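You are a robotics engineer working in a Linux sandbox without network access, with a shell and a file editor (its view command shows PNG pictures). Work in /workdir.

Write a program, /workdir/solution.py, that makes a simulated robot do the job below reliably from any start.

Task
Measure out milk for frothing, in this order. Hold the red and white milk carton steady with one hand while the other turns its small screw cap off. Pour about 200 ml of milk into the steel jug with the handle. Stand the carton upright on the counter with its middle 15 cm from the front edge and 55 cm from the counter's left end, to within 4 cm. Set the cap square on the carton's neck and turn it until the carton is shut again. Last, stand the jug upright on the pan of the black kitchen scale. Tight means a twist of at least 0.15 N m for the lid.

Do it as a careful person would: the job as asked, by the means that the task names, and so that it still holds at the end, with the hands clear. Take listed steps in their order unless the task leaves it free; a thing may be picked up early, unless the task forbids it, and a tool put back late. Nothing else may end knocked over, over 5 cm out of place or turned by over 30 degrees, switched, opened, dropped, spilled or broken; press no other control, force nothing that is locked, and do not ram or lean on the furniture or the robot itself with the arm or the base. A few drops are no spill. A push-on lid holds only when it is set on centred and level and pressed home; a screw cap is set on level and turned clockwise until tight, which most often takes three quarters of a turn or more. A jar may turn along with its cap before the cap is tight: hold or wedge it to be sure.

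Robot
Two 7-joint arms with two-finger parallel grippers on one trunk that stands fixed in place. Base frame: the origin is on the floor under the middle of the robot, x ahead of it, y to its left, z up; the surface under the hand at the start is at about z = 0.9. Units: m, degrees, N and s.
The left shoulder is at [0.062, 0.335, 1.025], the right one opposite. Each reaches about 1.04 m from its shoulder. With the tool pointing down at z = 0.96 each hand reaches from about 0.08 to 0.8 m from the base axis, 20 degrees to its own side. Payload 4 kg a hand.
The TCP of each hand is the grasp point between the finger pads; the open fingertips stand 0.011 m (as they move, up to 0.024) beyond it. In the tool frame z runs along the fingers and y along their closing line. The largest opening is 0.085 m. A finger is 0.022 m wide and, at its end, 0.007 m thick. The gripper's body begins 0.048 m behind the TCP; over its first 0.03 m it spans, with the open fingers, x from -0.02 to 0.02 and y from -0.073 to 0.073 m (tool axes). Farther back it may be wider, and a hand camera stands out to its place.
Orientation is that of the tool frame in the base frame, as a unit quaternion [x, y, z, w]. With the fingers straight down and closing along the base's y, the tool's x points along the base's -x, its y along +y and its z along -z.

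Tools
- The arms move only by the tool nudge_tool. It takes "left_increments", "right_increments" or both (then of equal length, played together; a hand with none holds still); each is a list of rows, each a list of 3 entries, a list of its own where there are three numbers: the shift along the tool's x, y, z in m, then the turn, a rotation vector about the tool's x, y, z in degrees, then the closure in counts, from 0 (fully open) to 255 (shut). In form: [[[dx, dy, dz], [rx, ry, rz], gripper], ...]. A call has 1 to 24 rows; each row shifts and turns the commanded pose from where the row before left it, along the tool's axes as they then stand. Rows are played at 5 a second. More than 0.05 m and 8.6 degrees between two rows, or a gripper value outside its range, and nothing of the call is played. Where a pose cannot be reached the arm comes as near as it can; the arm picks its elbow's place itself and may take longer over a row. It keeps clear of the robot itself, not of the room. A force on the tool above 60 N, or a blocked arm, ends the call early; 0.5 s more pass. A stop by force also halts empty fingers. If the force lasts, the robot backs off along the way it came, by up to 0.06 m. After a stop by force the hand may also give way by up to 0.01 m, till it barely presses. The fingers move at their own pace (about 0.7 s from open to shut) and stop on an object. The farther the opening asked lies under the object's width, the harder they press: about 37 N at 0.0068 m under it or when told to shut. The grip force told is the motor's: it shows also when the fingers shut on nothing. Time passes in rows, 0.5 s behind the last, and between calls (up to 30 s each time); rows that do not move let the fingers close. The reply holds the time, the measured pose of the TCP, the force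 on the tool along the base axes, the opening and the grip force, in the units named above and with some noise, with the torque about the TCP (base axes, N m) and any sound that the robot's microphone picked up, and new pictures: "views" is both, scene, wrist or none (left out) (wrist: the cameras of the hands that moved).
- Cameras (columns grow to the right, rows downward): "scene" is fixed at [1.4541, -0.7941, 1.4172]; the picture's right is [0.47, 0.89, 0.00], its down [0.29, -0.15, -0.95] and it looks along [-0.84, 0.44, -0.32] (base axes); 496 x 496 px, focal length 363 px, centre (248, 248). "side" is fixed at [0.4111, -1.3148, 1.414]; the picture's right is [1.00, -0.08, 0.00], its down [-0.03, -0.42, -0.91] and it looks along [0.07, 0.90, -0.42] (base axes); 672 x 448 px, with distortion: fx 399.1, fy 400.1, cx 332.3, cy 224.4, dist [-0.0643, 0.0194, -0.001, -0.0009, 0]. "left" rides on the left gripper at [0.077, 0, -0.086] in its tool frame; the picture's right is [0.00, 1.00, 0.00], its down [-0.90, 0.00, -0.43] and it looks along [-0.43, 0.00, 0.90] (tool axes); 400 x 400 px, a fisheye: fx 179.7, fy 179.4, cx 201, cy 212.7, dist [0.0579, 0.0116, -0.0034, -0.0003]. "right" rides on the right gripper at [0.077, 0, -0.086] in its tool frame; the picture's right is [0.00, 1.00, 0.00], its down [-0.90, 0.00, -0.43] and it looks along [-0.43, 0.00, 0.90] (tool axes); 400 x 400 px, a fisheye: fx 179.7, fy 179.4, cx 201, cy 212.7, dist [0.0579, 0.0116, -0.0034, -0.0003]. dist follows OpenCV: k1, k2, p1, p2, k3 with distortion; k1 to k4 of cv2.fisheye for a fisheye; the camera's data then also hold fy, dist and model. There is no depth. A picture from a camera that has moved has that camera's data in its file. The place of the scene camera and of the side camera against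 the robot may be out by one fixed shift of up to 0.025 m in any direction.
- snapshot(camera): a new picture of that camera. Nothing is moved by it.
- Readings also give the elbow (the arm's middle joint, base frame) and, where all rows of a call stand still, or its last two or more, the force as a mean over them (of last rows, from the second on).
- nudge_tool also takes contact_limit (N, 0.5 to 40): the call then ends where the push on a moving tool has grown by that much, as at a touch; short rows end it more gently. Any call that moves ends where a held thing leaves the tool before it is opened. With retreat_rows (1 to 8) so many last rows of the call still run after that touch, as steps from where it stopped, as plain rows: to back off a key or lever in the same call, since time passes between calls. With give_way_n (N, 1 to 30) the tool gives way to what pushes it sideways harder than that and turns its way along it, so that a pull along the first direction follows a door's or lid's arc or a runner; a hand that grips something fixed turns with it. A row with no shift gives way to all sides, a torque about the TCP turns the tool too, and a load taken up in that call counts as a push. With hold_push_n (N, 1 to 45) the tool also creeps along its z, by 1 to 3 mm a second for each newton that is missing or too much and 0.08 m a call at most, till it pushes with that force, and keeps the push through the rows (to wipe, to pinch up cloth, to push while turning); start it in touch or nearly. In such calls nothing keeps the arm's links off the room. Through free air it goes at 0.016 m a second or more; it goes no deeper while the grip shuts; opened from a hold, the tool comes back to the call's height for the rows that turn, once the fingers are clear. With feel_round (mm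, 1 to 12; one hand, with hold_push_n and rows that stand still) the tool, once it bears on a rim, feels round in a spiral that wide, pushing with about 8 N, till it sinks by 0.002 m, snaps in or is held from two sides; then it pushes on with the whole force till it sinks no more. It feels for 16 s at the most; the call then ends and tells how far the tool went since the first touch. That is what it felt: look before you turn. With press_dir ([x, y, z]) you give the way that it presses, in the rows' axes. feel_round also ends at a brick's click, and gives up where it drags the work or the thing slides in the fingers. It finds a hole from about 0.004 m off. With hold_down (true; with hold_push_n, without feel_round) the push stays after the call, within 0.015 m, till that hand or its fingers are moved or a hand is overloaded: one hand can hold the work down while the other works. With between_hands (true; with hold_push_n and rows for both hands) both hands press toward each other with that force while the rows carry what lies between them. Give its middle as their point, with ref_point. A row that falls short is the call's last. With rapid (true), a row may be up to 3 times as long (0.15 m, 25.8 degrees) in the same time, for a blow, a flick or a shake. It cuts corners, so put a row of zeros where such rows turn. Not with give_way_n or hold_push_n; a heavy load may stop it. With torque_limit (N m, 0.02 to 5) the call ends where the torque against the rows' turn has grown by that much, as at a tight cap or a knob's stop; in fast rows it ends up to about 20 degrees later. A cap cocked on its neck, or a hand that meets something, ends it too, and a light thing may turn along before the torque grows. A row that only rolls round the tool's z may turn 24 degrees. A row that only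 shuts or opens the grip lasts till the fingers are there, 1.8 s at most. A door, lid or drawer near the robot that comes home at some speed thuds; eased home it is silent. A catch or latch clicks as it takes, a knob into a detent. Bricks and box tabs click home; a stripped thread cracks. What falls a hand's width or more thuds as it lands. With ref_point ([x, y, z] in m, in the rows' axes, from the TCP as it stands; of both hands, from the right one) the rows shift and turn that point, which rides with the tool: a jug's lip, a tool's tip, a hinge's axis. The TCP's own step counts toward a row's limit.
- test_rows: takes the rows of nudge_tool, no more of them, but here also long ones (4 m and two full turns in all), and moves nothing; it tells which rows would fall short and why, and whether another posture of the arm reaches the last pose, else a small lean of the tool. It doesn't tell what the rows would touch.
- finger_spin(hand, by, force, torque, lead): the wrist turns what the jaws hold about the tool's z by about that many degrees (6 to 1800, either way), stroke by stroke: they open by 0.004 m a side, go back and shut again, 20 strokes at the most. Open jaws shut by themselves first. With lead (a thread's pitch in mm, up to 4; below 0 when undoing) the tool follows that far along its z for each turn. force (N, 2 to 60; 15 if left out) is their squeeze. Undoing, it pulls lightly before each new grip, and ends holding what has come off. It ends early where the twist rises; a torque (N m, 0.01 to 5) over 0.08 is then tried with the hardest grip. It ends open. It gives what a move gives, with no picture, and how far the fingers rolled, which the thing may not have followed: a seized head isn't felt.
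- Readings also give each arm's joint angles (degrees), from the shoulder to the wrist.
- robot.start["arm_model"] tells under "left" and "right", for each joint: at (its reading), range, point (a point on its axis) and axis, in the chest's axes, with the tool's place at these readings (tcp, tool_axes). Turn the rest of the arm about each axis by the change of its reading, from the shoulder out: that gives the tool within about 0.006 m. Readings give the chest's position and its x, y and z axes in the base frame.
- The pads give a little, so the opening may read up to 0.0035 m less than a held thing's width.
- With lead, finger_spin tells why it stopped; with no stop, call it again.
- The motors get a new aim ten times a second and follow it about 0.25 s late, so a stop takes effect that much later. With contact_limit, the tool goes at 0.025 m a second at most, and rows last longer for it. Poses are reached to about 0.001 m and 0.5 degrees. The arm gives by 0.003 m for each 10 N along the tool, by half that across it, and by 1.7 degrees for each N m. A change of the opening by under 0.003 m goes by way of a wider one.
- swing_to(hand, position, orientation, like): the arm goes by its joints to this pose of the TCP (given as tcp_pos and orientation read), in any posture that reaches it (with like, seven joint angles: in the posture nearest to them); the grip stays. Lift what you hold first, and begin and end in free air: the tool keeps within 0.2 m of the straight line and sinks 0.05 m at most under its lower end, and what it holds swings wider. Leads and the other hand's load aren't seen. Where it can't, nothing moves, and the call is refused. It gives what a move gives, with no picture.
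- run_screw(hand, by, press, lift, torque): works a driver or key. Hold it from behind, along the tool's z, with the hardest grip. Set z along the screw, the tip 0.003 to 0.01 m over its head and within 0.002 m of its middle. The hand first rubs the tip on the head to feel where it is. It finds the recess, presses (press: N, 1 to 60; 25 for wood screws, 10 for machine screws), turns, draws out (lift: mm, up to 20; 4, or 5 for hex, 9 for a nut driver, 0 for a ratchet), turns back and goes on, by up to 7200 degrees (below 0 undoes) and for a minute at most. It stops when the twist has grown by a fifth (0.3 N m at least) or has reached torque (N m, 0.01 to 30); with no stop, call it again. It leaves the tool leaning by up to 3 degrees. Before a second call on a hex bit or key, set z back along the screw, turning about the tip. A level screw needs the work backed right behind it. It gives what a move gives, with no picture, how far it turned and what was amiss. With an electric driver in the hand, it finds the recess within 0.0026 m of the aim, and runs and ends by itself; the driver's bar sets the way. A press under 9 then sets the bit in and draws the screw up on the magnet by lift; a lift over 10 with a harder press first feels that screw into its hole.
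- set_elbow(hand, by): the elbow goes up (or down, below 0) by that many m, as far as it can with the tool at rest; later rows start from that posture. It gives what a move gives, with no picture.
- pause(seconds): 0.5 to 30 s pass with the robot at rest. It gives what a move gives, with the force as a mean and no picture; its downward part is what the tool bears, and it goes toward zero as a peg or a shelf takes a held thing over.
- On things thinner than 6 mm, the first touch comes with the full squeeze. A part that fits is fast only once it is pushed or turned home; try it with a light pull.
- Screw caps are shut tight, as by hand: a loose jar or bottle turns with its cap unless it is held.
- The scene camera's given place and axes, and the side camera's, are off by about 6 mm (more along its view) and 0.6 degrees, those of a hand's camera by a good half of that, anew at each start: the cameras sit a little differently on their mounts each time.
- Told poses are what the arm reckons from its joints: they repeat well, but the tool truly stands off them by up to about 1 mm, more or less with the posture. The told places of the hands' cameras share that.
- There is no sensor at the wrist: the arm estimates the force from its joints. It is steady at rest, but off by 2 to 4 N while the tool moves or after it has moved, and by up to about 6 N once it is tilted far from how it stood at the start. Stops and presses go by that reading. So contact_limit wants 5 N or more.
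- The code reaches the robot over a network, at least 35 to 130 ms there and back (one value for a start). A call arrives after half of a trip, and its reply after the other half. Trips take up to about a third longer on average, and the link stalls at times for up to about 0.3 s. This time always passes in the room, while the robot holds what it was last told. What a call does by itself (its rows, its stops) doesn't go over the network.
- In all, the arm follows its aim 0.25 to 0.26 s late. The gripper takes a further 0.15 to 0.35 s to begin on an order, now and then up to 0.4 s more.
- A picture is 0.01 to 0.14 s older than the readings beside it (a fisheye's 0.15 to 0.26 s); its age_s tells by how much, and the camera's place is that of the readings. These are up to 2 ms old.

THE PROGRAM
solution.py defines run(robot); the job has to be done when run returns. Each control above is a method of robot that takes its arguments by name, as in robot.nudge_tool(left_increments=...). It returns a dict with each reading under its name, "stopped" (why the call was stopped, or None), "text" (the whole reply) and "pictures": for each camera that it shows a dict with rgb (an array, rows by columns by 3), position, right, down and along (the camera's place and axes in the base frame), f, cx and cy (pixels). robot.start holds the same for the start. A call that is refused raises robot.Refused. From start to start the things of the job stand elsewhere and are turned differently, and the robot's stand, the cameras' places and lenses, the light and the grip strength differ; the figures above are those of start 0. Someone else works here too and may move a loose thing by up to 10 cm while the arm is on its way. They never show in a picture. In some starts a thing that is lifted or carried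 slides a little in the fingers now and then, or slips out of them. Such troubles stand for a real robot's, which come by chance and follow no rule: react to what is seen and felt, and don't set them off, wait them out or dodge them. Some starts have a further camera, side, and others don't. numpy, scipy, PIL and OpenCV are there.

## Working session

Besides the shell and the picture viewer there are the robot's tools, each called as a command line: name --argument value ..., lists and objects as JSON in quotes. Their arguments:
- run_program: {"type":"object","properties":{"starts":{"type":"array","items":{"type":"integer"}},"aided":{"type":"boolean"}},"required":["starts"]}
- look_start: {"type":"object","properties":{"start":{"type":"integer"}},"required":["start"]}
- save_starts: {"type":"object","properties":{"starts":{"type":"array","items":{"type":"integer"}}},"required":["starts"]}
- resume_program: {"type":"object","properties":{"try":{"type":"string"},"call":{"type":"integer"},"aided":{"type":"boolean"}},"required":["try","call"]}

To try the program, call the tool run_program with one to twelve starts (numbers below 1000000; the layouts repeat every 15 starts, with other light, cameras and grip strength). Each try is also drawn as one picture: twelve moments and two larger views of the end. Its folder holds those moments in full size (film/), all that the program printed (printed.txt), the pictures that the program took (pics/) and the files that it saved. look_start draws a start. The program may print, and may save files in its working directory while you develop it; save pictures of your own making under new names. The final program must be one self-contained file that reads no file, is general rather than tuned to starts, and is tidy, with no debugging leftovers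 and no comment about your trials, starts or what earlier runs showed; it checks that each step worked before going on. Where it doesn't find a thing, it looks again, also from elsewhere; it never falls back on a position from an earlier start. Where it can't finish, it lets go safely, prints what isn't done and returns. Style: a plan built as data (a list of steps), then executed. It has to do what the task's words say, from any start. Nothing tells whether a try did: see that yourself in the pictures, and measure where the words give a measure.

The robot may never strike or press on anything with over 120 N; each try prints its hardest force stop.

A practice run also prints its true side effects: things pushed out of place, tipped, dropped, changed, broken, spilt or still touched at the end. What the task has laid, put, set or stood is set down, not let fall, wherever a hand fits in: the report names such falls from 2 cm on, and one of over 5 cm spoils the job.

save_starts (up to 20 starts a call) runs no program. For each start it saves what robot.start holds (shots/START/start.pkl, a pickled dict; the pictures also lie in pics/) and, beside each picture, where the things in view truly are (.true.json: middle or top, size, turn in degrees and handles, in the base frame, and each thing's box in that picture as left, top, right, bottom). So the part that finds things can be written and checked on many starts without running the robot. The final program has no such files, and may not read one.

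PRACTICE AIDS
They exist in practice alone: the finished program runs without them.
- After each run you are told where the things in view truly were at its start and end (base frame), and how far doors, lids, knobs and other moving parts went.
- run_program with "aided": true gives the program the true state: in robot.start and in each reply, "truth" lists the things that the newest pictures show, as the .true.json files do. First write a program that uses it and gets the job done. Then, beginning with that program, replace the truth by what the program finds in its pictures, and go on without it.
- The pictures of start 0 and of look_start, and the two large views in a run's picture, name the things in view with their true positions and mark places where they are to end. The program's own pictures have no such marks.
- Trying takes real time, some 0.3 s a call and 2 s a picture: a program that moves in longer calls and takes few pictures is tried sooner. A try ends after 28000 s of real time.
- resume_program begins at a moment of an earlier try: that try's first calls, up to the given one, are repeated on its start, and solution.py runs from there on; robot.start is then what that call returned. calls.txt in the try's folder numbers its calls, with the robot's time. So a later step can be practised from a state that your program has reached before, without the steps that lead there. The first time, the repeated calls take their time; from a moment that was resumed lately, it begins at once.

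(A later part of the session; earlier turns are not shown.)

```bash
cd /workdir && ls && wc -l src/*.py && cat build.sh && cat src/head.py src/motion.py
```

```text
__pycache__
brief.py
build.sh
crop.py
dev_backup.py
final.py
held.py
mont.py
moves.py
pics
runs
shots
show_truth.py
showsnaps.py
solution.py
src
src_bak_014
ss.py
start0
t1.py
t10.py
t11.py
t12.py
t13.py
t14.py
t15.py
t16.py
t17.py
t18.py
t19.py
t2.py
t20.py
t21.py
t3.py
t4.py
t5.py
t6.py
t7.py
t8.py
t9.py
v
vt.py
  131 src/a1.py
   27 src/cam.py
   65 src/dev.py
   19 src/e1.py
   50 src/e2.py
   15 src/e3.py
   23 src/e4.py
   17 src/e5.py
   24 src/e6.py
   25 src/e7.py
  153 src/hand.py
   39 src/head.py
  462 src/job.py
   47 src/kin.py
   71 src/lib0.py
  106 src/motion.py
  214 src/vision.py
 1488 total
#!/bin/bash
cd /workdir; cat src/head.py src/motion.py src/vision.py src/hand.py src/job.py > final.py
if [ "$1" = dev ]; then cat final.py src/dev.py > solution.py; else cp final.py solution.py; fi
python3 -m py_compile solution.py && wc -l solution.py; awk 'length>120{print FILENAME": "FNR}' final.py
"""Measure out milk for frothing: uncap the carton, pour into the jug, shut the carton, weigh the jug.

The left hand holds and tips the carton. The right hand does the rest, and its camera finds the
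things. Lengths are in metres, angles in degrees, places in the base frame.
"""
import itertools
import re
from collections import namedtuple

import cv2
import numpy as np
from scipy import ndimage, optimize
from scipy.spatial.transform import Rotation

# Sizes, and heights of things that stand on the counter.
COUNTER, PAN = 0.9, 0.918
CARTON_WIDTH, CARTON_TOP, NECK_TOP = 0.069, 1.12, 1.133
CAP_RADIUS, CAP_HEIGHT, CAP_TOP = 0.0135, 0.011, 1.136
JUG_MOUTH, JUG_TOP, JUG_TAPER = 0.0347, 1.01, 0.17
CAMERA = np.array([0.077, 0.0, -0.086])     # a hand's camera in its tool frame
RIGHT_SHOULDER = np.array([0.062, -0.335])

# Heights of the TCP, and the clearance under what is carried.
HOLD_Z, OVERHEAD_Z = 1.02, 1.19
CARTON_LIFT, JUG_LIFT = 0.025, 0.015

# Pouring. Each stop is the carton's tilt, how far its spout is short of the jug's middle, and
# the spout's height. The milk runs until it is level with the spout, so the last tilt sets the amount.
POUR_AZIMUTH, HANDLE_AZIMUTH = -25.0, 52.0
POUR_PATH = ((0, 0.14, 1.16), (25, 0.075, 1.155), (45, 0.035, 1.115), (58, 0.024, 1.083),
             (66, 0.02, 1.066), (74, 0.02, 1.059), (81, 0.02, 1.055))
AMOUNT, FULL_TILT, ML_PER_DEGREE = 200.0, 82.9, 29.0
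FULL_LEVEL, ML_PER_METRE = COUNTER + 0.042, 4700.0

TRIES = 6


class Setback(Exception):
    """Something did not go as planned."""


# ---------------------------------------------------------------- poses and reach

def wrap(angle, period=360.0):
    return (angle + period / 2) % period - period / 2


def heading(angle):
    """Level unit vector (x, y) at that many degrees from the base's x."""
    return np.array([np.cos(np.radians(angle)), np.sin(np.radians(angle))])


def bearing(start, end):
    return np.degrees(np.arctan2(end[1] - start[1], end[0] - start[0]))


def pose(xy, z, azimuth, tilt=0.0, roll=0.0):
    """A tool pose. The fingers lean by tilt from straight down toward azimuth; at roll 0 they
    close along a level line and the camera is on the side of the azimuth, or on top."""
    return np.array([xy[0], xy[1], z, azimuth, tilt, roll], float)


def axes(p):
    """The tool's x, y, z of a pose, as columns."""
    return Rotation.from_euler("ZYZ", [p[3], 180.0 - p[4], 180.0 + p[5]], degrees=True).as_matrix()


def shifted(p, offset):
    """The pose moved by an offset given in its own axes."""
    return np.r_[p[:3] + axes(p) @ np.asarray(offset, float), p[3:]]


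def raised(p, by):
    return p + [0, 0, by, 0, 0, 0]


def eye(xy, z, azimuth, tilt=0.0):
    """The tool pose that puts the hand's camera at a place."""
    return shifted(pose(xy, z, azimuth, tilt), -CAMERA)


def lookout(y):
    """A pose from which the camera overlooks the stretch of counter around y."""
    return eye([0.45, y], 1.37, np.interp(y, [-0.33, 0], [0, 25]), np.interp(y, [-0.33, 0], [15, 22]))


def overhead(p, z=OVERHEAD_Z, radius=0.525):
    """A pose over all that stands on the counter, as near to p as the right arm gets up there."""
    reach = p[:2] - RIGHT_SHOULDER
    xy = RIGHT_SHOULDER + reach * min(1.0, radius / np.linalg.norm(reach))
    return p if p[2] >= z - 0.01 else pose(xy, z, *p[3:])


def jug_grip(xy, floor):
    """The right hand's pose round the jug, from behind its spout, where it stands at a height."""
    azimuth = HANDLE_AZIMUTH - 12
    return pose(xy - 0.006 * heading(azimuth), floor + JUG_TOP - COUNTER - 0.022, azimuth, 58)


def between(a, b, step, turn):
    """Poses from a (left out) to b, at most step metres and turn degrees apart."""
    change = b - a
    count = max(np.linalg.norm(change[:3]) / step, np.abs(change[3:]).sum() / turn, 1)
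    return list(np.linspace(a, b, int(np.ceil(count - 1e-6)) + 1)[1:])


class Kinematics:
    """One arm's geometry, for judging beforehand what it can reach."""

    def __init__(self, model, chest):
        self.zero = np.array(model["at"])
        self.low, self.high = np.array(model["range"]).T
        self.points = np.array(model["point"]) + chest
        self.joint_axes = np.array(model["axis"]) / np.linalg.norm(model["axis"], axis=1)[:, None]
        self.tcp = np.array(model["tcp"]) + chest
        self.tool = Rotation.from_matrix(np.array(model["tool_axes"]).T).as_matrix()

    def forward(self, joints):
        """The TCP, the tool's axes, and a point and the direction of each joint's axis."""
        turns = Rotation.from_rotvec(self.joint_axes * (joints - self.zero)[:, None], degrees=True)
        rot, shift, points, directions = np.eye(3), np.zeros(3), [], []
        for point, axis, turn in zip(self.points, self.joint_axes, turns.as_matrix()):
            points.append(rot @ point + shift)
            directions.append(rot @ axis)
            shift = shift + rot @ (point - turn @ point)
            rot = rot @ turn
        return rot @ self.tcp + shift, rot @ self.tool, np.array(points), np.array(directions)

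    def follow(self, joints, poses):
        """The joint angles after going through the poses, or None if that nears a joint's end."""
        joints = np.array(joints, float)
        for p in poses:
            goal = axes(p)
            for _ in range(25):
                tcp, tool, points, directions = self.forward(joints)
                miss = np.r_[p[:3] - tcp, 0.3 * Rotation.from_matrix(goal @ tool.T).as_rotvec()]
                if np.linalg.norm(miss) < 5e-4:
                    break
                jac = np.vstack([np.cross(directions, tcp - points).T, 0.3 * directions.T])
                change = np.degrees(jac.T @ np.linalg.solve(jac @ jac.T + 1e-4 * np.eye(6), miss))
                joints += change * min(1.0, 15.0 / np.abs(change).max())
                joints = np.clip(joints, self.low + [3, 3, 3, 14, 3, 3, 8], self.high - [3, 3, 3, 3, 3, 3, 8])
            else:
                return None
        return joints
```

```bash
cd /workdir && cat src/hand.py
```

```text
# ---------------------------------------------------------------- one hand

class Hand:
    """One arm with its gripper and camera."""

    def __init__(self, robot, side):
        self.robot, self.side = robot, side
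        self.reply = robot.start
        self.arm = Kinematics(robot.start["arm_model"][side], np.array(robot.start["chest position"]))
        self.camera_shift = np.zeros(3)
        self.closure = 0
        self.aim = None
        self.load, self.rest_height, self.grip_width, self.idle_force = None, None, None, None

    def reading(self, name):
        return np.array(self.reply[f"{self.side}_{name}"], float)

    @property
    def place(self):
        return self.reading("tcp_pos")

    @property
    def turn(self):
        return Rotation.from_quat(self.reading("orientation")).as_matrix()

    def look(self):
        picture = self.robot.snapshot(camera=self.side)["pictures"][self.side]
        return View(picture, self.turn @ self.camera_shift)

    def look_at_load(self):
        """A view that is read by places in the tool frame."""
        view = self.look()
        view.position, view.axes = (view.position - self.place) @ self.turn, view.axes @ self.turn
        return view

    def miss(self, p):
        """How far the tool is from a pose, 1 degree counting as 1 mm."""
        angle = np.degrees(Rotation.from_matrix(self.turn.T @ axes(p)).magnitude())
        return max(np.linalg.norm(self.place - p[:3]), 0.001 * angle)

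    def route(self, stops, step, turn):
        return [p for a, b in zip([self.aim, *stops], stops) for p in between(a, b, step, turn)]

    def reaches(self, *stops):
        return self.arm.follow(self.reading("joint angles"), self.route(stops, 0.1, 30)) is not None

    def play(self, poses, **options):
        """Go through closely spaced poses. Returns why it stopped early, or None."""
        for first in range(0, len(poses), 24):
            part, rows = poses[first:first + 24], []
            place, turn = self.place, self.turn
            for p in part:
                goal = axes(p)
                rows.append([(turn.T @ (p[:3] - place)).tolist(),
                             Rotation.from_matrix(turn.T @ goal).as_rotvec(degrees=True).tolist(),
                             self.closure])
                place, turn = p[:3], goal
            self.reply = self.robot.nudge_tool(**{f"{self.side}_increments": rows}, **options)
            self.aim = part[-1]
            if self.reply["stopped"] or self.miss(self.aim) > 0.012:
                self.aim = np.r_[self.place, min(part, key=self.miss)[3:]]
                return self.reply["stopped"] or "it falls short"
        return None

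    def swing(self, goal, posture):
        self.reply = self.robot.swing_to(hand=self.side, position=goal[:3].tolist(), like=list(posture),
                                         orientation=Rotation.from_matrix(axes(goal)).as_quat().tolist())
        self.aim = goal
        if self.reply["stopped"] or self.miss(goal) > 0.012:
            raise Setback(f"the {self.side} hand did not get to its place: {self.reply['stopped']}")

    def go(self, *stops, step=0.04, turn=7.0):
        """Move through free air."""
        stopped = self.play(self.route(stops, step, turn))
        if stopped:
            raise Setback(f"the {self.side} hand was held up: {stopped}")

    def feel(self, goal, step, limit):
        """Move slowly toward a pose. True if the hand met something on the way."""
        return self.play(self.route([goal], step, 4.0), contact_limit=limit) is not None

    def feel_round(self):
        """Press the load lightly on a rim and circle until it sinks in."""
        still = [[[0, 0, 0], [0, 0, 0], self.closure]] * 2
        self.reply = self.robot.nudge_tool(**{f"{self.side}_increments": still}, hold_push_n=8, feel_round=4)
        self.aim = np.r_[self.place, self.aim[3:]]

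    def jaws(self, closure):
        self.closure = closure
        self.reply = self.robot.nudge_tool(**{f"{self.side}_increments": [[[0, 0, 0], [0, 0, 0], closure]]})

    def holds(self):
        """Whether the load is in the fingers. A slack grip gets a second to take hold again."""
        if self.reading("grasp_force") < 8:
            self.reply = self.robot.pause(seconds=1.0)
        return self.reading("grasp_force") >= 8 and abs(self.reading("width") - self.load.width) < 0.006

    def check_grip(self):
        if not self.holds():
            raise Setback(f"the {self.load.name} is not in the {self.side} hand")

    def take(self, thing, grip):
        """Move in on a standing thing and close on it."""
        if self.feel(grip, 0.02, 10):
            raise Setback(f"the {self.side} hand met something on its way to the {thing.name}")
        self.jaws(255)
        self.load, self.rest_height = thing, grip[2]
        self.check_grip()
        self.grip_width, self.idle_force = self.reading("width"), self.reading("ft_force")[2]

    def sag(self):
        """How far the jug, which narrows upward, has slid down in the fingers."""
        return max(self.grip_width - self.reading("width"), 0.0) / JUG_TAPER

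    def has_slipped(self):
        """Whether the load has slid down far. Of the carton, the counter then takes the weight."""
        if self.load is JUG:
            return self.sag() > 0.012
        return self.reading("ft_force")[2] > self.idle_force - 3.5

    def carry(self, *stops, step=0.012, turn=5.0):
        self.go(*stops, step=step, turn=turn)
        self.check_grip()

    def settle(self, height):
        """Lower the load until it stands. A touch above the expected height has to repeat."""
        last = height
        for _ in range(TRIES):
            self.feel(np.r_[self.aim[:2], height - 0.004, self.aim[3:]], 0.004, 8 if self.load is CARTON else 6)
            if self.place[2] < height or abs(self.place[2] - last) < 0.003:
                return
            last = self.place[2]
            self.go(raised(self.aim, 0.004))
        raise Setback(f"the {self.load.name} does not come to stand")

    def let_go(self):
        self.jaws(0)
        self.load = None

    def back_off(self, distance):
        self.go(shifted(self.aim, [0, 0, -distance]), step=0.025)

    def spin(self, by, **options):
        """Turn the cap under the upright tool. Returns why it ended and how far the fingers rolled."""
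        self.reply = self.robot.finger_spin(hand=self.side, by=by, force=30, lead=3 * np.sign(by), **options)
        rough = self.reading("joint angles")[6] + bearing(RIGHT_SHOULDER, self.place)
        y = self.turn[:, 1]
        self.aim = pose(self.place, self.place[2], rough + wrap(np.degrees(np.arctan2(y[0], -y[1])) - rough))
        self.closure = 255 if self.reading("grasp_force") >= 8 else 125
        rolled = re.search(r"fingers rolled: -?([\d.]+)", self.reply["text"])
        return self.reply["stopped"] or "", float(rolled.group(1)) if rolled else 0.0
```

```bash
cd /workdir && cat src/job.py
```

```text
# ---------------------------------------------------------------- the job

LEFT_PARK, LEFT_PARK_POSTURE = pose([0.2, 0.12], 1.22, -55), (50, -7, -5, 81, 0, 106, 0)
LEFT_HOLD_POSTURE = (67, 28, -1, 120, -26, -62, 12)
RIGHT_POSTURE = (0, -4, 0, 70, 0, 98, 0)

# Gripping from above: the TCP's height, how far back the fingers are clear, how high to lift,
# the turn after which the grip repeats, and by how much it may be askew.
TopGrip = namedtuple("TopGrip", "z clearance lift period skews")
TOP_GRIPS = {CARTON.name: TopGrip(1.094, 0.08, CARTON_LIFT, 90, (0,)),
             JUG.name: TopGrip(0.99, 0.06, JUG_LIFT, 180, (0, 14, -14, 25, -25))}


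class Job:
    """The steps of the task, and what has been found out so far."""

    def __init__(self, robot):
        self.left, self.right = Hand(robot, "left"), Hand(robot, "right")
        self.left_is_out = False
        self.edge, self.end = None, None    # x of the counter's front edge, y of its left end
        self.seen = {}
        self.print_at_grip, self.slide = None, None
        self.tilt = FULL_TILT

    def spot(self, from_edge, from_end):
        return np.array([self.edge + from_edge, self.end - from_end])

    # Looking

    def fly(self, goal):
        """Take the right hand to a pose, over whatever stands in between."""
        if np.linalg.norm(goal[:2] - self.right.aim[:2]) < 0.1:
            self.right.go(goal)
        else:
            self.right.go(overhead(self.right.aim), overhead(goal), goal)

    def scan(self, what, lookouts, measure, enough):
        """Measure from one lookout after another until the result is clear enough."""
        for y in lookouts:
            self.fly(lookout(y))
            found = measure(self.right.look())
            if found[-1] >= enough:
                return found
        raise Setback(f"{what} is not to be seen")

    def inspect(self, thing, near):
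        """Look at a place from close above. True if the thing is there."""
        for _ in range(2):
            distance, outward = np.linalg.norm(near - RIGHT_SHOULDER), bearing(RIGHT_SHOULDER, near)
            if thing is JUG:
                self.fly(eye(near, JUG_TOP + 0.2, outward, np.interp(distance, [0.66, 0.78], [15, 32])))
            elif thing is CARTON and distance > 0.58:
                self.fly(eye(near, CARTON_TOP + 0.16, outward, 25))
            else:
                self.fly(eye(near, thing.top + 0.15, 0))
            seen = locate(self.right.look(), thing, near)
            if seen.quality < 0.72:
                return False
            self.seen[thing.name] = seen
            if np.linalg.norm(seen.xy - near) < 0.012:
                break
            near = seen.xy
        return True

    def has_room(self, thing, xy):
        """The jug is sought left of the carton and the cap right of it, where the hand has room."""
        if thing is CARTON:
            return True
        offset = xy[1] - self.seen[CARTON.name].xy[1]
        return offset > 0.13 if thing is JUG else offset < -0.13

    def find(self, thing):
        """Where a thing stands now. If it is not where it last was, the counter is searched."""
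        if thing.name in self.seen and self.inspect(thing, self.seen[thing.name].xy):
            return self.seen[thing.name]
        for y in thing.lookouts:
            self.fly(lookout(y))
            guesses = search(self.right.look(), thing.look, thing.top, [self.edge + 0.02, y - 0.3],
                             [self.edge + 0.29, min(y + 0.33, self.end - 0.04)], 0.003)
            places = [guess.xy for guess in guesses if guess.quality > 0.5 and self.has_room(thing, guess.xy)]
            if any(self.inspect(thing, place) for place in places[:3]):
                return self.seen[thing.name]
        raise Setback(f"the {thing.name} is not to be seen")

    def confirm(self, thing, within=0.007, enough=0.35):
        """Check, from where the right hand is, that a thing stands where it should."""
        last = self.seen[thing.name]
        seen = refine(self.right.look(), thing.look, thing.top, last.xy, last.yaw)
        if seen.quality < enough or np.linalg.norm(seen.xy - last.xy) > within:
            raise Setback(f"the {thing.name} is not where it was")

    def find_edge(self):
        self.left.swing(LEFT_PARK, LEFT_PARK_POSTURE)
        self.right.swing(lookout(-0.33), RIGHT_POSTURE)
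        grid = level_grid([0.25, -0.55], [0.6, -0.1], COUNTER, 0.003)
        point, _ = self.scan("the counter's front edge", CARTON.lookouts,
                             lambda view: strongest_step(view, brightness, grid), 0.5)
        self.edge = point[0]

    def find_end(self):
        grid = level_grid([self.edge + 0.06, 0.05], [self.edge + 0.26, 0.55], COUNTER, 0.003).swapaxes(0, 1)
        point, _ = self.scan("the counter's left end", (0.0, 0.06, -0.06),
                             lambda view: strongest_step(view, lambda rgb: -woodiness(rgb), grid), 0.3)
        self.end = point[1]

    def calibrate(self):
        """Find how the right camera sits on its mount, from the carton seen three ways round."""
        self.right.camera_shift = np.zeros(3)
        if np.linalg.norm(self.find(CARTON).xy - RIGHT_SHOULDER) > 0.52:
            self.stage_carton()
        near, sights = self.seen[CARTON.name].xy, []
        for azimuth in (0, -80, 80):
            self.right.go(eye(near, CARTON_TOP + 0.15, azimuth))
            view = self.right.look()
            sights.append((self.right.turn, view.position[2] - CARTON_TOP, locate(view, CARTON, near)))
        shift, disagreement = camera_error(sights)
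        if disagreement > 0.002 or min(seen.quality for _, _, seen in sights) < 0.72:
            raise Setback("the looks at the carton disagree")
        self.right.camera_shift = shift

    # Moving things with the right hand

    def put_down(self, hand, height):
        """Stand the load where it is, let go of it and note its new place."""
        thing = hand.load
        if hand.holds():
            hand.settle(height)
        self.seen[thing.name] = Seen(hand.place[:2], self.seen[thing.name].yaw if thing is JUG else 0, 1, 0)
        hand.let_go()

    def plan_shift(self, thing, place, yaw):
        """A grip from above and the pose to set down in, turned as far toward yaw as the arm allows."""
        seen, style = self.seen[thing.name], TOP_GRIPS[thing.name]
        outward, back = bearing(RIGHT_SHOULDER, seen.xy), [0, 0, -style.clearance - 0.015]
        for tilt, share in itertools.product((0, 20, 35), (1, 0.5, 0)):
            turn = share * wrap(yaw - seen.yaw, thing.look.period)
            azimuths = [seen.yaw + skew + part for skew in style.skews for part in range(-360, 361, style.period)]
            azimuths = [a for a in azimuths if -140 < a < 200 and (tilt == 0 or abs(a - outward) <= 75)]
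            azimuths.sort(key=lambda a: abs(a + turn / 2 - outward) + 2 * abs(wrap(a - seen.yaw, style.period)))
            for azimuth in azimuths:
                grip, goal = pose(seen.xy, style.z, azimuth, tilt), pose(place, style.z, azimuth + turn, tilt)
                if self.right.reaches(shifted(grip, back), grip, goal, shifted(goal, back)):
                    return grip, goal
        raise Setback(f"the {thing.name} is out of reach")

    def shift(self, thing, place, yaw):
        """Move a thing over the counter, gripped from above. If it slips it is put down on the way."""
        style, (grip, goal) = TOP_GRIPS[thing.name], self.plan_shift(thing, place, yaw)
        self.right.go(*[shifted(grip, [0, 0, -style.clearance - extra]) for extra in (0.015, 0)])
        self.confirm(thing)
        self.right.take(thing, grip)
        for stop in (grip, *between(grip, goal, 0.06, 60)):
            self.right.carry(raised(stop, style.lift), step=0.015, turn=7.0)
            if self.right.has_slipped():
                break
        self.put_down(self.right, style.z)
        self.right.back_off(style.clearance + 0.01)

    def stage_carton(self):
        """Stand the carton where the left hand can take it: clear of the jug, one side toward that hand."""
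        for _ in range(TRIES):
            carton = self.find(CARTON)
            off = np.abs([*(carton.xy - self.spot(0.15, 0.595)), wrap(carton.yaw - 45, 90)])
            if all(off < [0.025, 0.055, 10]):
                return
            self.shift(CARTON, self.spot(0.14, 0.63), 45)
        raise Setback("the carton does not stay where it is put")

    def stage_jug(self):
        """Stand the jug where the left hand can pour into it, its handle pointing away."""
        place = np.array([0.525, self.end - 0.32])
        for _ in range(TRIES):
            jug = self.find(JUG)
            if np.linalg.norm(jug.xy - place) < 0.015 and abs(wrap(jug.yaw - HANDLE_AZIMUTH)) < 12:
                return
            self.shift(JUG, place, HANDLE_AZIMUTH)
        raise Setback("the jug does not stay where it is put")

    # The carton in the left hand

    def hold_carton(self):
        carton = self.find(CARTON)
        grip = pose(carton.xy, HOLD_Z, -45 + wrap(carton.yaw + 45, 90), 90)
        self.left.swing(raised(shifted(grip, [0, 0, -0.15]), 0.12), LEFT_HOLD_POSTURE)
        self.left_is_out = True
        self.confirm(CARTON)
        self.left.go(shifted(grip, [0, 0, -0.065]))
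        self.confirm(CARTON)
        self.grip_carton(grip)

    def grip_carton(self, grip):
        self.left.take(CARTON, grip)
        self.print_at_grip, self.slide = self.left.look_at_load(), Slide(0.0, 0.0, 1.0)

    def regrip_carton(self):
        """Let the carton stand by itself, then take it again at the usual height."""
        self.put_down(self.left, HOLD_Z + self.slide.down)
        self.grip_carton(pose(self.left.aim, HOLD_Z, self.left.aim[3], 90))

    def watch_slide(self):
        self.slide = carton_slide(self.print_at_grip, self.left.look_at_load())
        if self.slide.quality < 0.6 or abs(self.slide.pitch) > 6 or self.slide.down > 0.03:
            raise Setback("the carton has shifted in the fingers")

    def carry_carton(self, xy, azimuth):
        """Carry the carton upright in short legs, gripping it afresh if it has slid down far."""
        start, goal = pose(self.left.aim, HOLD_Z, self.left.aim[3], 90), pose(xy, HOLD_Z, azimuth, 90)
        for stop in between(start, goal, 0.1, 90):
            if self.slide.down > 0.012:
                self.regrip_carton()
            up = CARTON_LIFT + self.slide.down
            self.left.carry(raised(start, up), raised(stop, up))
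            self.watch_slide()
            start = stop

    def tipped(self, tilt, short, z):
        """The left hand's pose for a stop of the pouring path."""
        spout = pose(self.seen[JUG.name].xy - short * heading(POUR_AZIMUTH + 90), z, POUR_AZIMUTH, 90, -tilt)
        return shifted(spout, [HOLD_Z + self.slide.down - NECK_TOP, 0, 0])

    def tip_back(self):
        stops = [self.tipped(*stop) for stop in POUR_PATH if stop[0] < -self.left.aim[5]]
        if stops:
            self.left.go(*stops[::-1], step=0.015, turn=5.0)

    def pour(self):
        jug = self.seen[JUG.name]
        self.fly(eye(jug.xy + 0.115 * heading(POUR_AZIMUTH), 1.33, POUR_AZIMUTH + 90, 25))
        self.confirm(JUG)
        self.carry_carton(self.tipped(*POUR_PATH[0])[:2], POUR_AZIMUTH)
        if self.slide.down > 0.012:
            self.regrip_carton()
        self.confirm(JUG)
        for stops in (POUR_PATH[:2], POUR_PATH[2:4]):
            self.left.carry(*[self.tipped(*stop) for stop in stops], turn=4.0)
            self.watch_slide()
        self.left.carry(*[self.tipped(*stop) for stop in POUR_PATH[3:5]], turn=3.0)
        self.left.carry(*[self.tipped(*stop) for stop in POUR_PATH[5:]], turn=1.0)
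        self.left.carry(self.tipped(self.tilt, *POUR_PATH[-1][1:]), turn=0.06)
        self.tip_back()
        self.left.check_grip()

    def stand_carton(self):
        goal = self.spot(0.15, 0.55)
        self.watch_slide()
        if self.left.place[2] > HOLD_Z + 0.01 or np.linalg.norm(self.left.place[:2] - goal) > 0.015:
            self.carry_carton(goal, -45)
            self.regrip_carton()
        if np.linalg.norm(self.find(CARTON).xy - goal) > 0.02:
            raise Setback("the carton is not at its place")

    def release_carton(self):
        """Take both hands clear of the standing carton."""
        self.fly(lookout(-0.48))
        if self.left_is_out:
            self.left.let_go()
            self.left.back_off(0.065)
            self.left.go(raised(shifted(self.left.aim, [0, 0, -0.045]), 0.14))
            self.left.swing(LEFT_PARK, LEFT_PARK_POSTURE)
            self.left_is_out = False

    def leave_carton(self):
        self.release_carton()
        if np.linalg.norm(self.find(CARTON).xy - self.spot(0.15, 0.55)) > 0.025:
            raise Setback("the carton is not at its place")

    # The milk

    def milk_in_jug(self):
        """Millilitres in the jug, judged by the milk's level, or None if that can't be made out."""
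        jug = self.seen[JUG.name]
        for azimuth in (30, 50):
            self.fly(eye(jug.xy - 0.085 * heading(azimuth), 1.21, azimuth, 35))
            view = self.right.look()
            rim = refine(view, JUG_LOOK, JUG_TOP, jug.xy, jug.yaw)
            level, clearness = milk_level(view, rim.xy)
            if rim.quality > 0.6 and clearness > 0.022:
                return AMOUNT + (level - FULL_LEVEL) * ML_PER_METRE
        return None

    def top_up(self):
        """Pour again, a little more steeply, while the jug is clearly short."""
        for _ in range(TRIES):
            amount = self.milk_in_jug()
            if amount is None:
                print("The milk's level could not be seen; the amount rests on the carton's tilt alone.")
                return
            if amount > 0.86 * AMOUNT:
                print(f"The jug holds about {amount:.0f} ml.")
                return
            self.tilt += min((AMOUNT - amount) / ML_PER_DEGREE, 1.5)
            self.pour()
            self.stand_carton()
        raise Setback("the jug stays short of milk")

    # The cap

    def uncap(self):
        carton = self.find(CARTON)
        if not is_capped(self.right.look(), carton.xy):
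            return
        grip = pose(carton.xy, CAP_TOP + 0.011, 0)
        for _ in range(TRIES):
            self.right.closure = 125
            self.right.go(raised(grip, 0.035), grip, step=0.02)
            reason, _ = self.right.spin(-540)
            if "come off" in reason:
                self.right.load = CAP
                self.lay_cap()
                self.find(CAP)
                return
            self.right.jaws(125)
            self.right.back_off(0.035)
        raise Setback(f"the cap does not come off: {reason}")

    def lay_cap(self):
        """Lay the cap on the counter, to the right of the carton."""
        place = pose(self.spot(0.12, 0.79), COUNTER + 0.024, 0)
        self.right.carry(overhead(self.right.aim), step=0.01)
        self.right.carry(overhead(place), raised(place, 0.015), step=0.03, turn=7.0)
        self.put_down(self.right, place[2] + 0.003)
        self.right.back_off(0.05)

    def recap(self):
        neck = self.find(CARTON).xy
        grip = pose(self.find(CAP).xy, COUNTER + 0.0245, 0)
        self.right.closure = 110
        self.right.go(raised(grip, 0.025))
        self.right.take(CAP, grip)
        seat = pose(neck, CAP_TOP + 0.0165, 0)
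        self.right.carry(overhead(grip), overhead(seat), raised(seat, 0.012), step=0.03)
        self.right.feel(raised(seat, -0.003), 0.002, 6)
        if self.right.place[2] > seat[2] + 0.002:
            self.right.feel_round()
        self.right.check_grip()
        if self.right.place[2] > seat[2] + 0.003:
            raise Setback("the cap does not sit on the neck")
        self.right.load, rolled = None, 0.0
        for _ in range(2):
            reason, further = self.right.spin(540, torque=0.3)
            rolled += further
            if reason:
                break
        self.right.back_off(0.04)
        self.right.closure = 0
        if "torque asked" not in reason or rolled < 150:
            raise Setback(f"the cap did not go tight on its thread: {reason}")
        carton = self.find(CARTON)
        if not is_capped(self.right.look(), carton.xy):
            raise Setback("the cap is not on the carton")

    # The scale

    def find_pan(self):
        low, high = self.spot(0.15, 0.45), self.spot(0.6, 0.05)
        scale = self.scan("the scale", SCALE.lookouts,
                          lambda view: search(view, SCALE.look, PAN, low, high, 0.004)[0], 0.75)
        self.seen[SCALE.name] = scale
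        return scale.xy + 0.018 * heading(scale.yaw)

    def carry_jug(self, stop):
        """One short leg with the full jug, making up for what it has slid."""
        goal = raised(stop, JUG_LIFT + self.right.sag())
        self.right.carry(np.r_[self.right.aim[:2], goal[2:]], goal)

    def bring_jug(self, pan):
        """Take the jug up to the scale's front, then over its display on to the pan."""
        grip, in_front = jug_grip(self.find(JUG).xy, COUNTER), pan - [0.19, 0]
        self.right.go(raised(shifted(grip, [0, 0, -0.08]), 0.06), shifted(grip, [0, 0, -0.07]))
        self.confirm(JUG)
        self.right.take(JUG, grip)
        for stop in (grip, *between(grip, jug_grip(in_front, COUNTER), 0.05, 90), jug_grip(in_front, PAN)):
            self.carry_jug(stop)
            if self.right.has_slipped():
                raise Setback("the jug has slid in the fingers")
        self.confirm(SCALE, within=0.015, enough=0.5)
        for stop in between(jug_grip(in_front, PAN), jug_grip(pan, PAN), 0.04, 90):
            self.carry_jug(stop)
        self.put_down(self.right, jug_grip(pan, PAN)[2])

    def weigh(self):
        pan = self.find_pan()
        if np.linalg.norm(self.seen[JUG.name].xy - pan) > 0.025:
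            self.bring_jug(pan)
            self.right.back_off(0.09)
        else:
            self.fly(shifted(jug_grip(pan, PAN), [0, 0, -0.09]))
        self.seen[JUG.name] = self.seen[JUG.name]._replace(xy=pan)
        self.confirm(JUG_ON_PAN, within=0.02)

    # After a setback

    def recover(self):
        """Put down whatever is held, upright, and take both hands clear."""
        left, right = self.left, self.right
        if left.load and left.holds():
            self.tip_back()
            self.slide = carton_slide(self.print_at_grip, left.look_at_load())
            if abs(self.slide.pitch) > 4:
                left.go(pose(left.aim, left.aim[2] + 0.01, left.aim[3], 90 - np.clip(self.slide.pitch, -10, 22)))
        if left.load:
            self.put_down(left, HOLD_Z)
        if right.load is CAP and right.holds():
            self.lay_cap()
        elif right.load:
            self.put_down(right, right.rest_height)
        if right.aim is None:
            return
        right.let_go()
        if right.aim[2] < OVERHEAD_Z - 0.02:
            right.feel(shifted(right.aim, [0, 0, -0.06]), 0.02, 20)
        if not self.left_is_out:
            right.go(overhead(right.aim, 1.22, 0.42))
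            right.swing(lookout(-0.33), RIGHT_POSTURE)
        self.release_carton()


# Each step: what it achieves, its action, and what has to be set up again before a new try.
Step = namedtuple("Step", "aim action again")
REHOLD = (Job.stage_carton, Job.hold_carton)
RESTAGE = (Job.stage_carton, Job.stage_jug, Job.hold_carton)
PLAN = [
    Step("find the counter's front edge", Job.find_edge, ()),
    Step("find the counter's left end", Job.find_end, ()),
    Step("find the carton", Job.calibrate, ()),
    Step("stand the carton ready", Job.stage_carton, ()),
    Step("stand the jug ready", Job.stage_jug, ()),
    Step("hold the carton steady", Job.hold_carton, (Job.stage_carton,)),
    Step("turn the cap off", Job.uncap, REHOLD),
    Step("pour the milk into the jug", Job.pour, RESTAGE),
    Step("stand the carton at its place", Job.stand_carton, REHOLD),
    Step("check the amount of milk", Job.top_up, (*RESTAGE, Job.stand_carton)),
    Step("screw the cap on tight", Job.recap, (*REHOLD, Job.stand_carton, Job.uncap)),
    Step("leave the carton standing", Job.leave_carton, (*REHOLD, Job.stand_carton)),
    Step("stand the jug on the scale", Job.weigh, ()),
]


def carry_out(step, job, troubles):
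    """Try a step a few times, with everything put down and the hands clear after each setback."""
    actions = (step.action,)
    for _ in range(TRIES):
        try:
            for action in actions:
                action(job)
            return True
        except troubles as trouble:
            print(f"While trying to {step.aim}: {trouble}")
        actions = (Job.recover, *step.again, step.action)
    return False


def run(robot):
    job, troubles = Job(robot), (Setback, robot.Refused)
    for index, step in enumerate(PLAN):
        if not carry_out(step, job, troubles):
            carry_out(Step("let go safely", Job.recover, ()), job, troubles)
            print("Not done:", "; ".join(left_over.aim for left_over in PLAN[index:]))
            return
    print("The job is done.")
```

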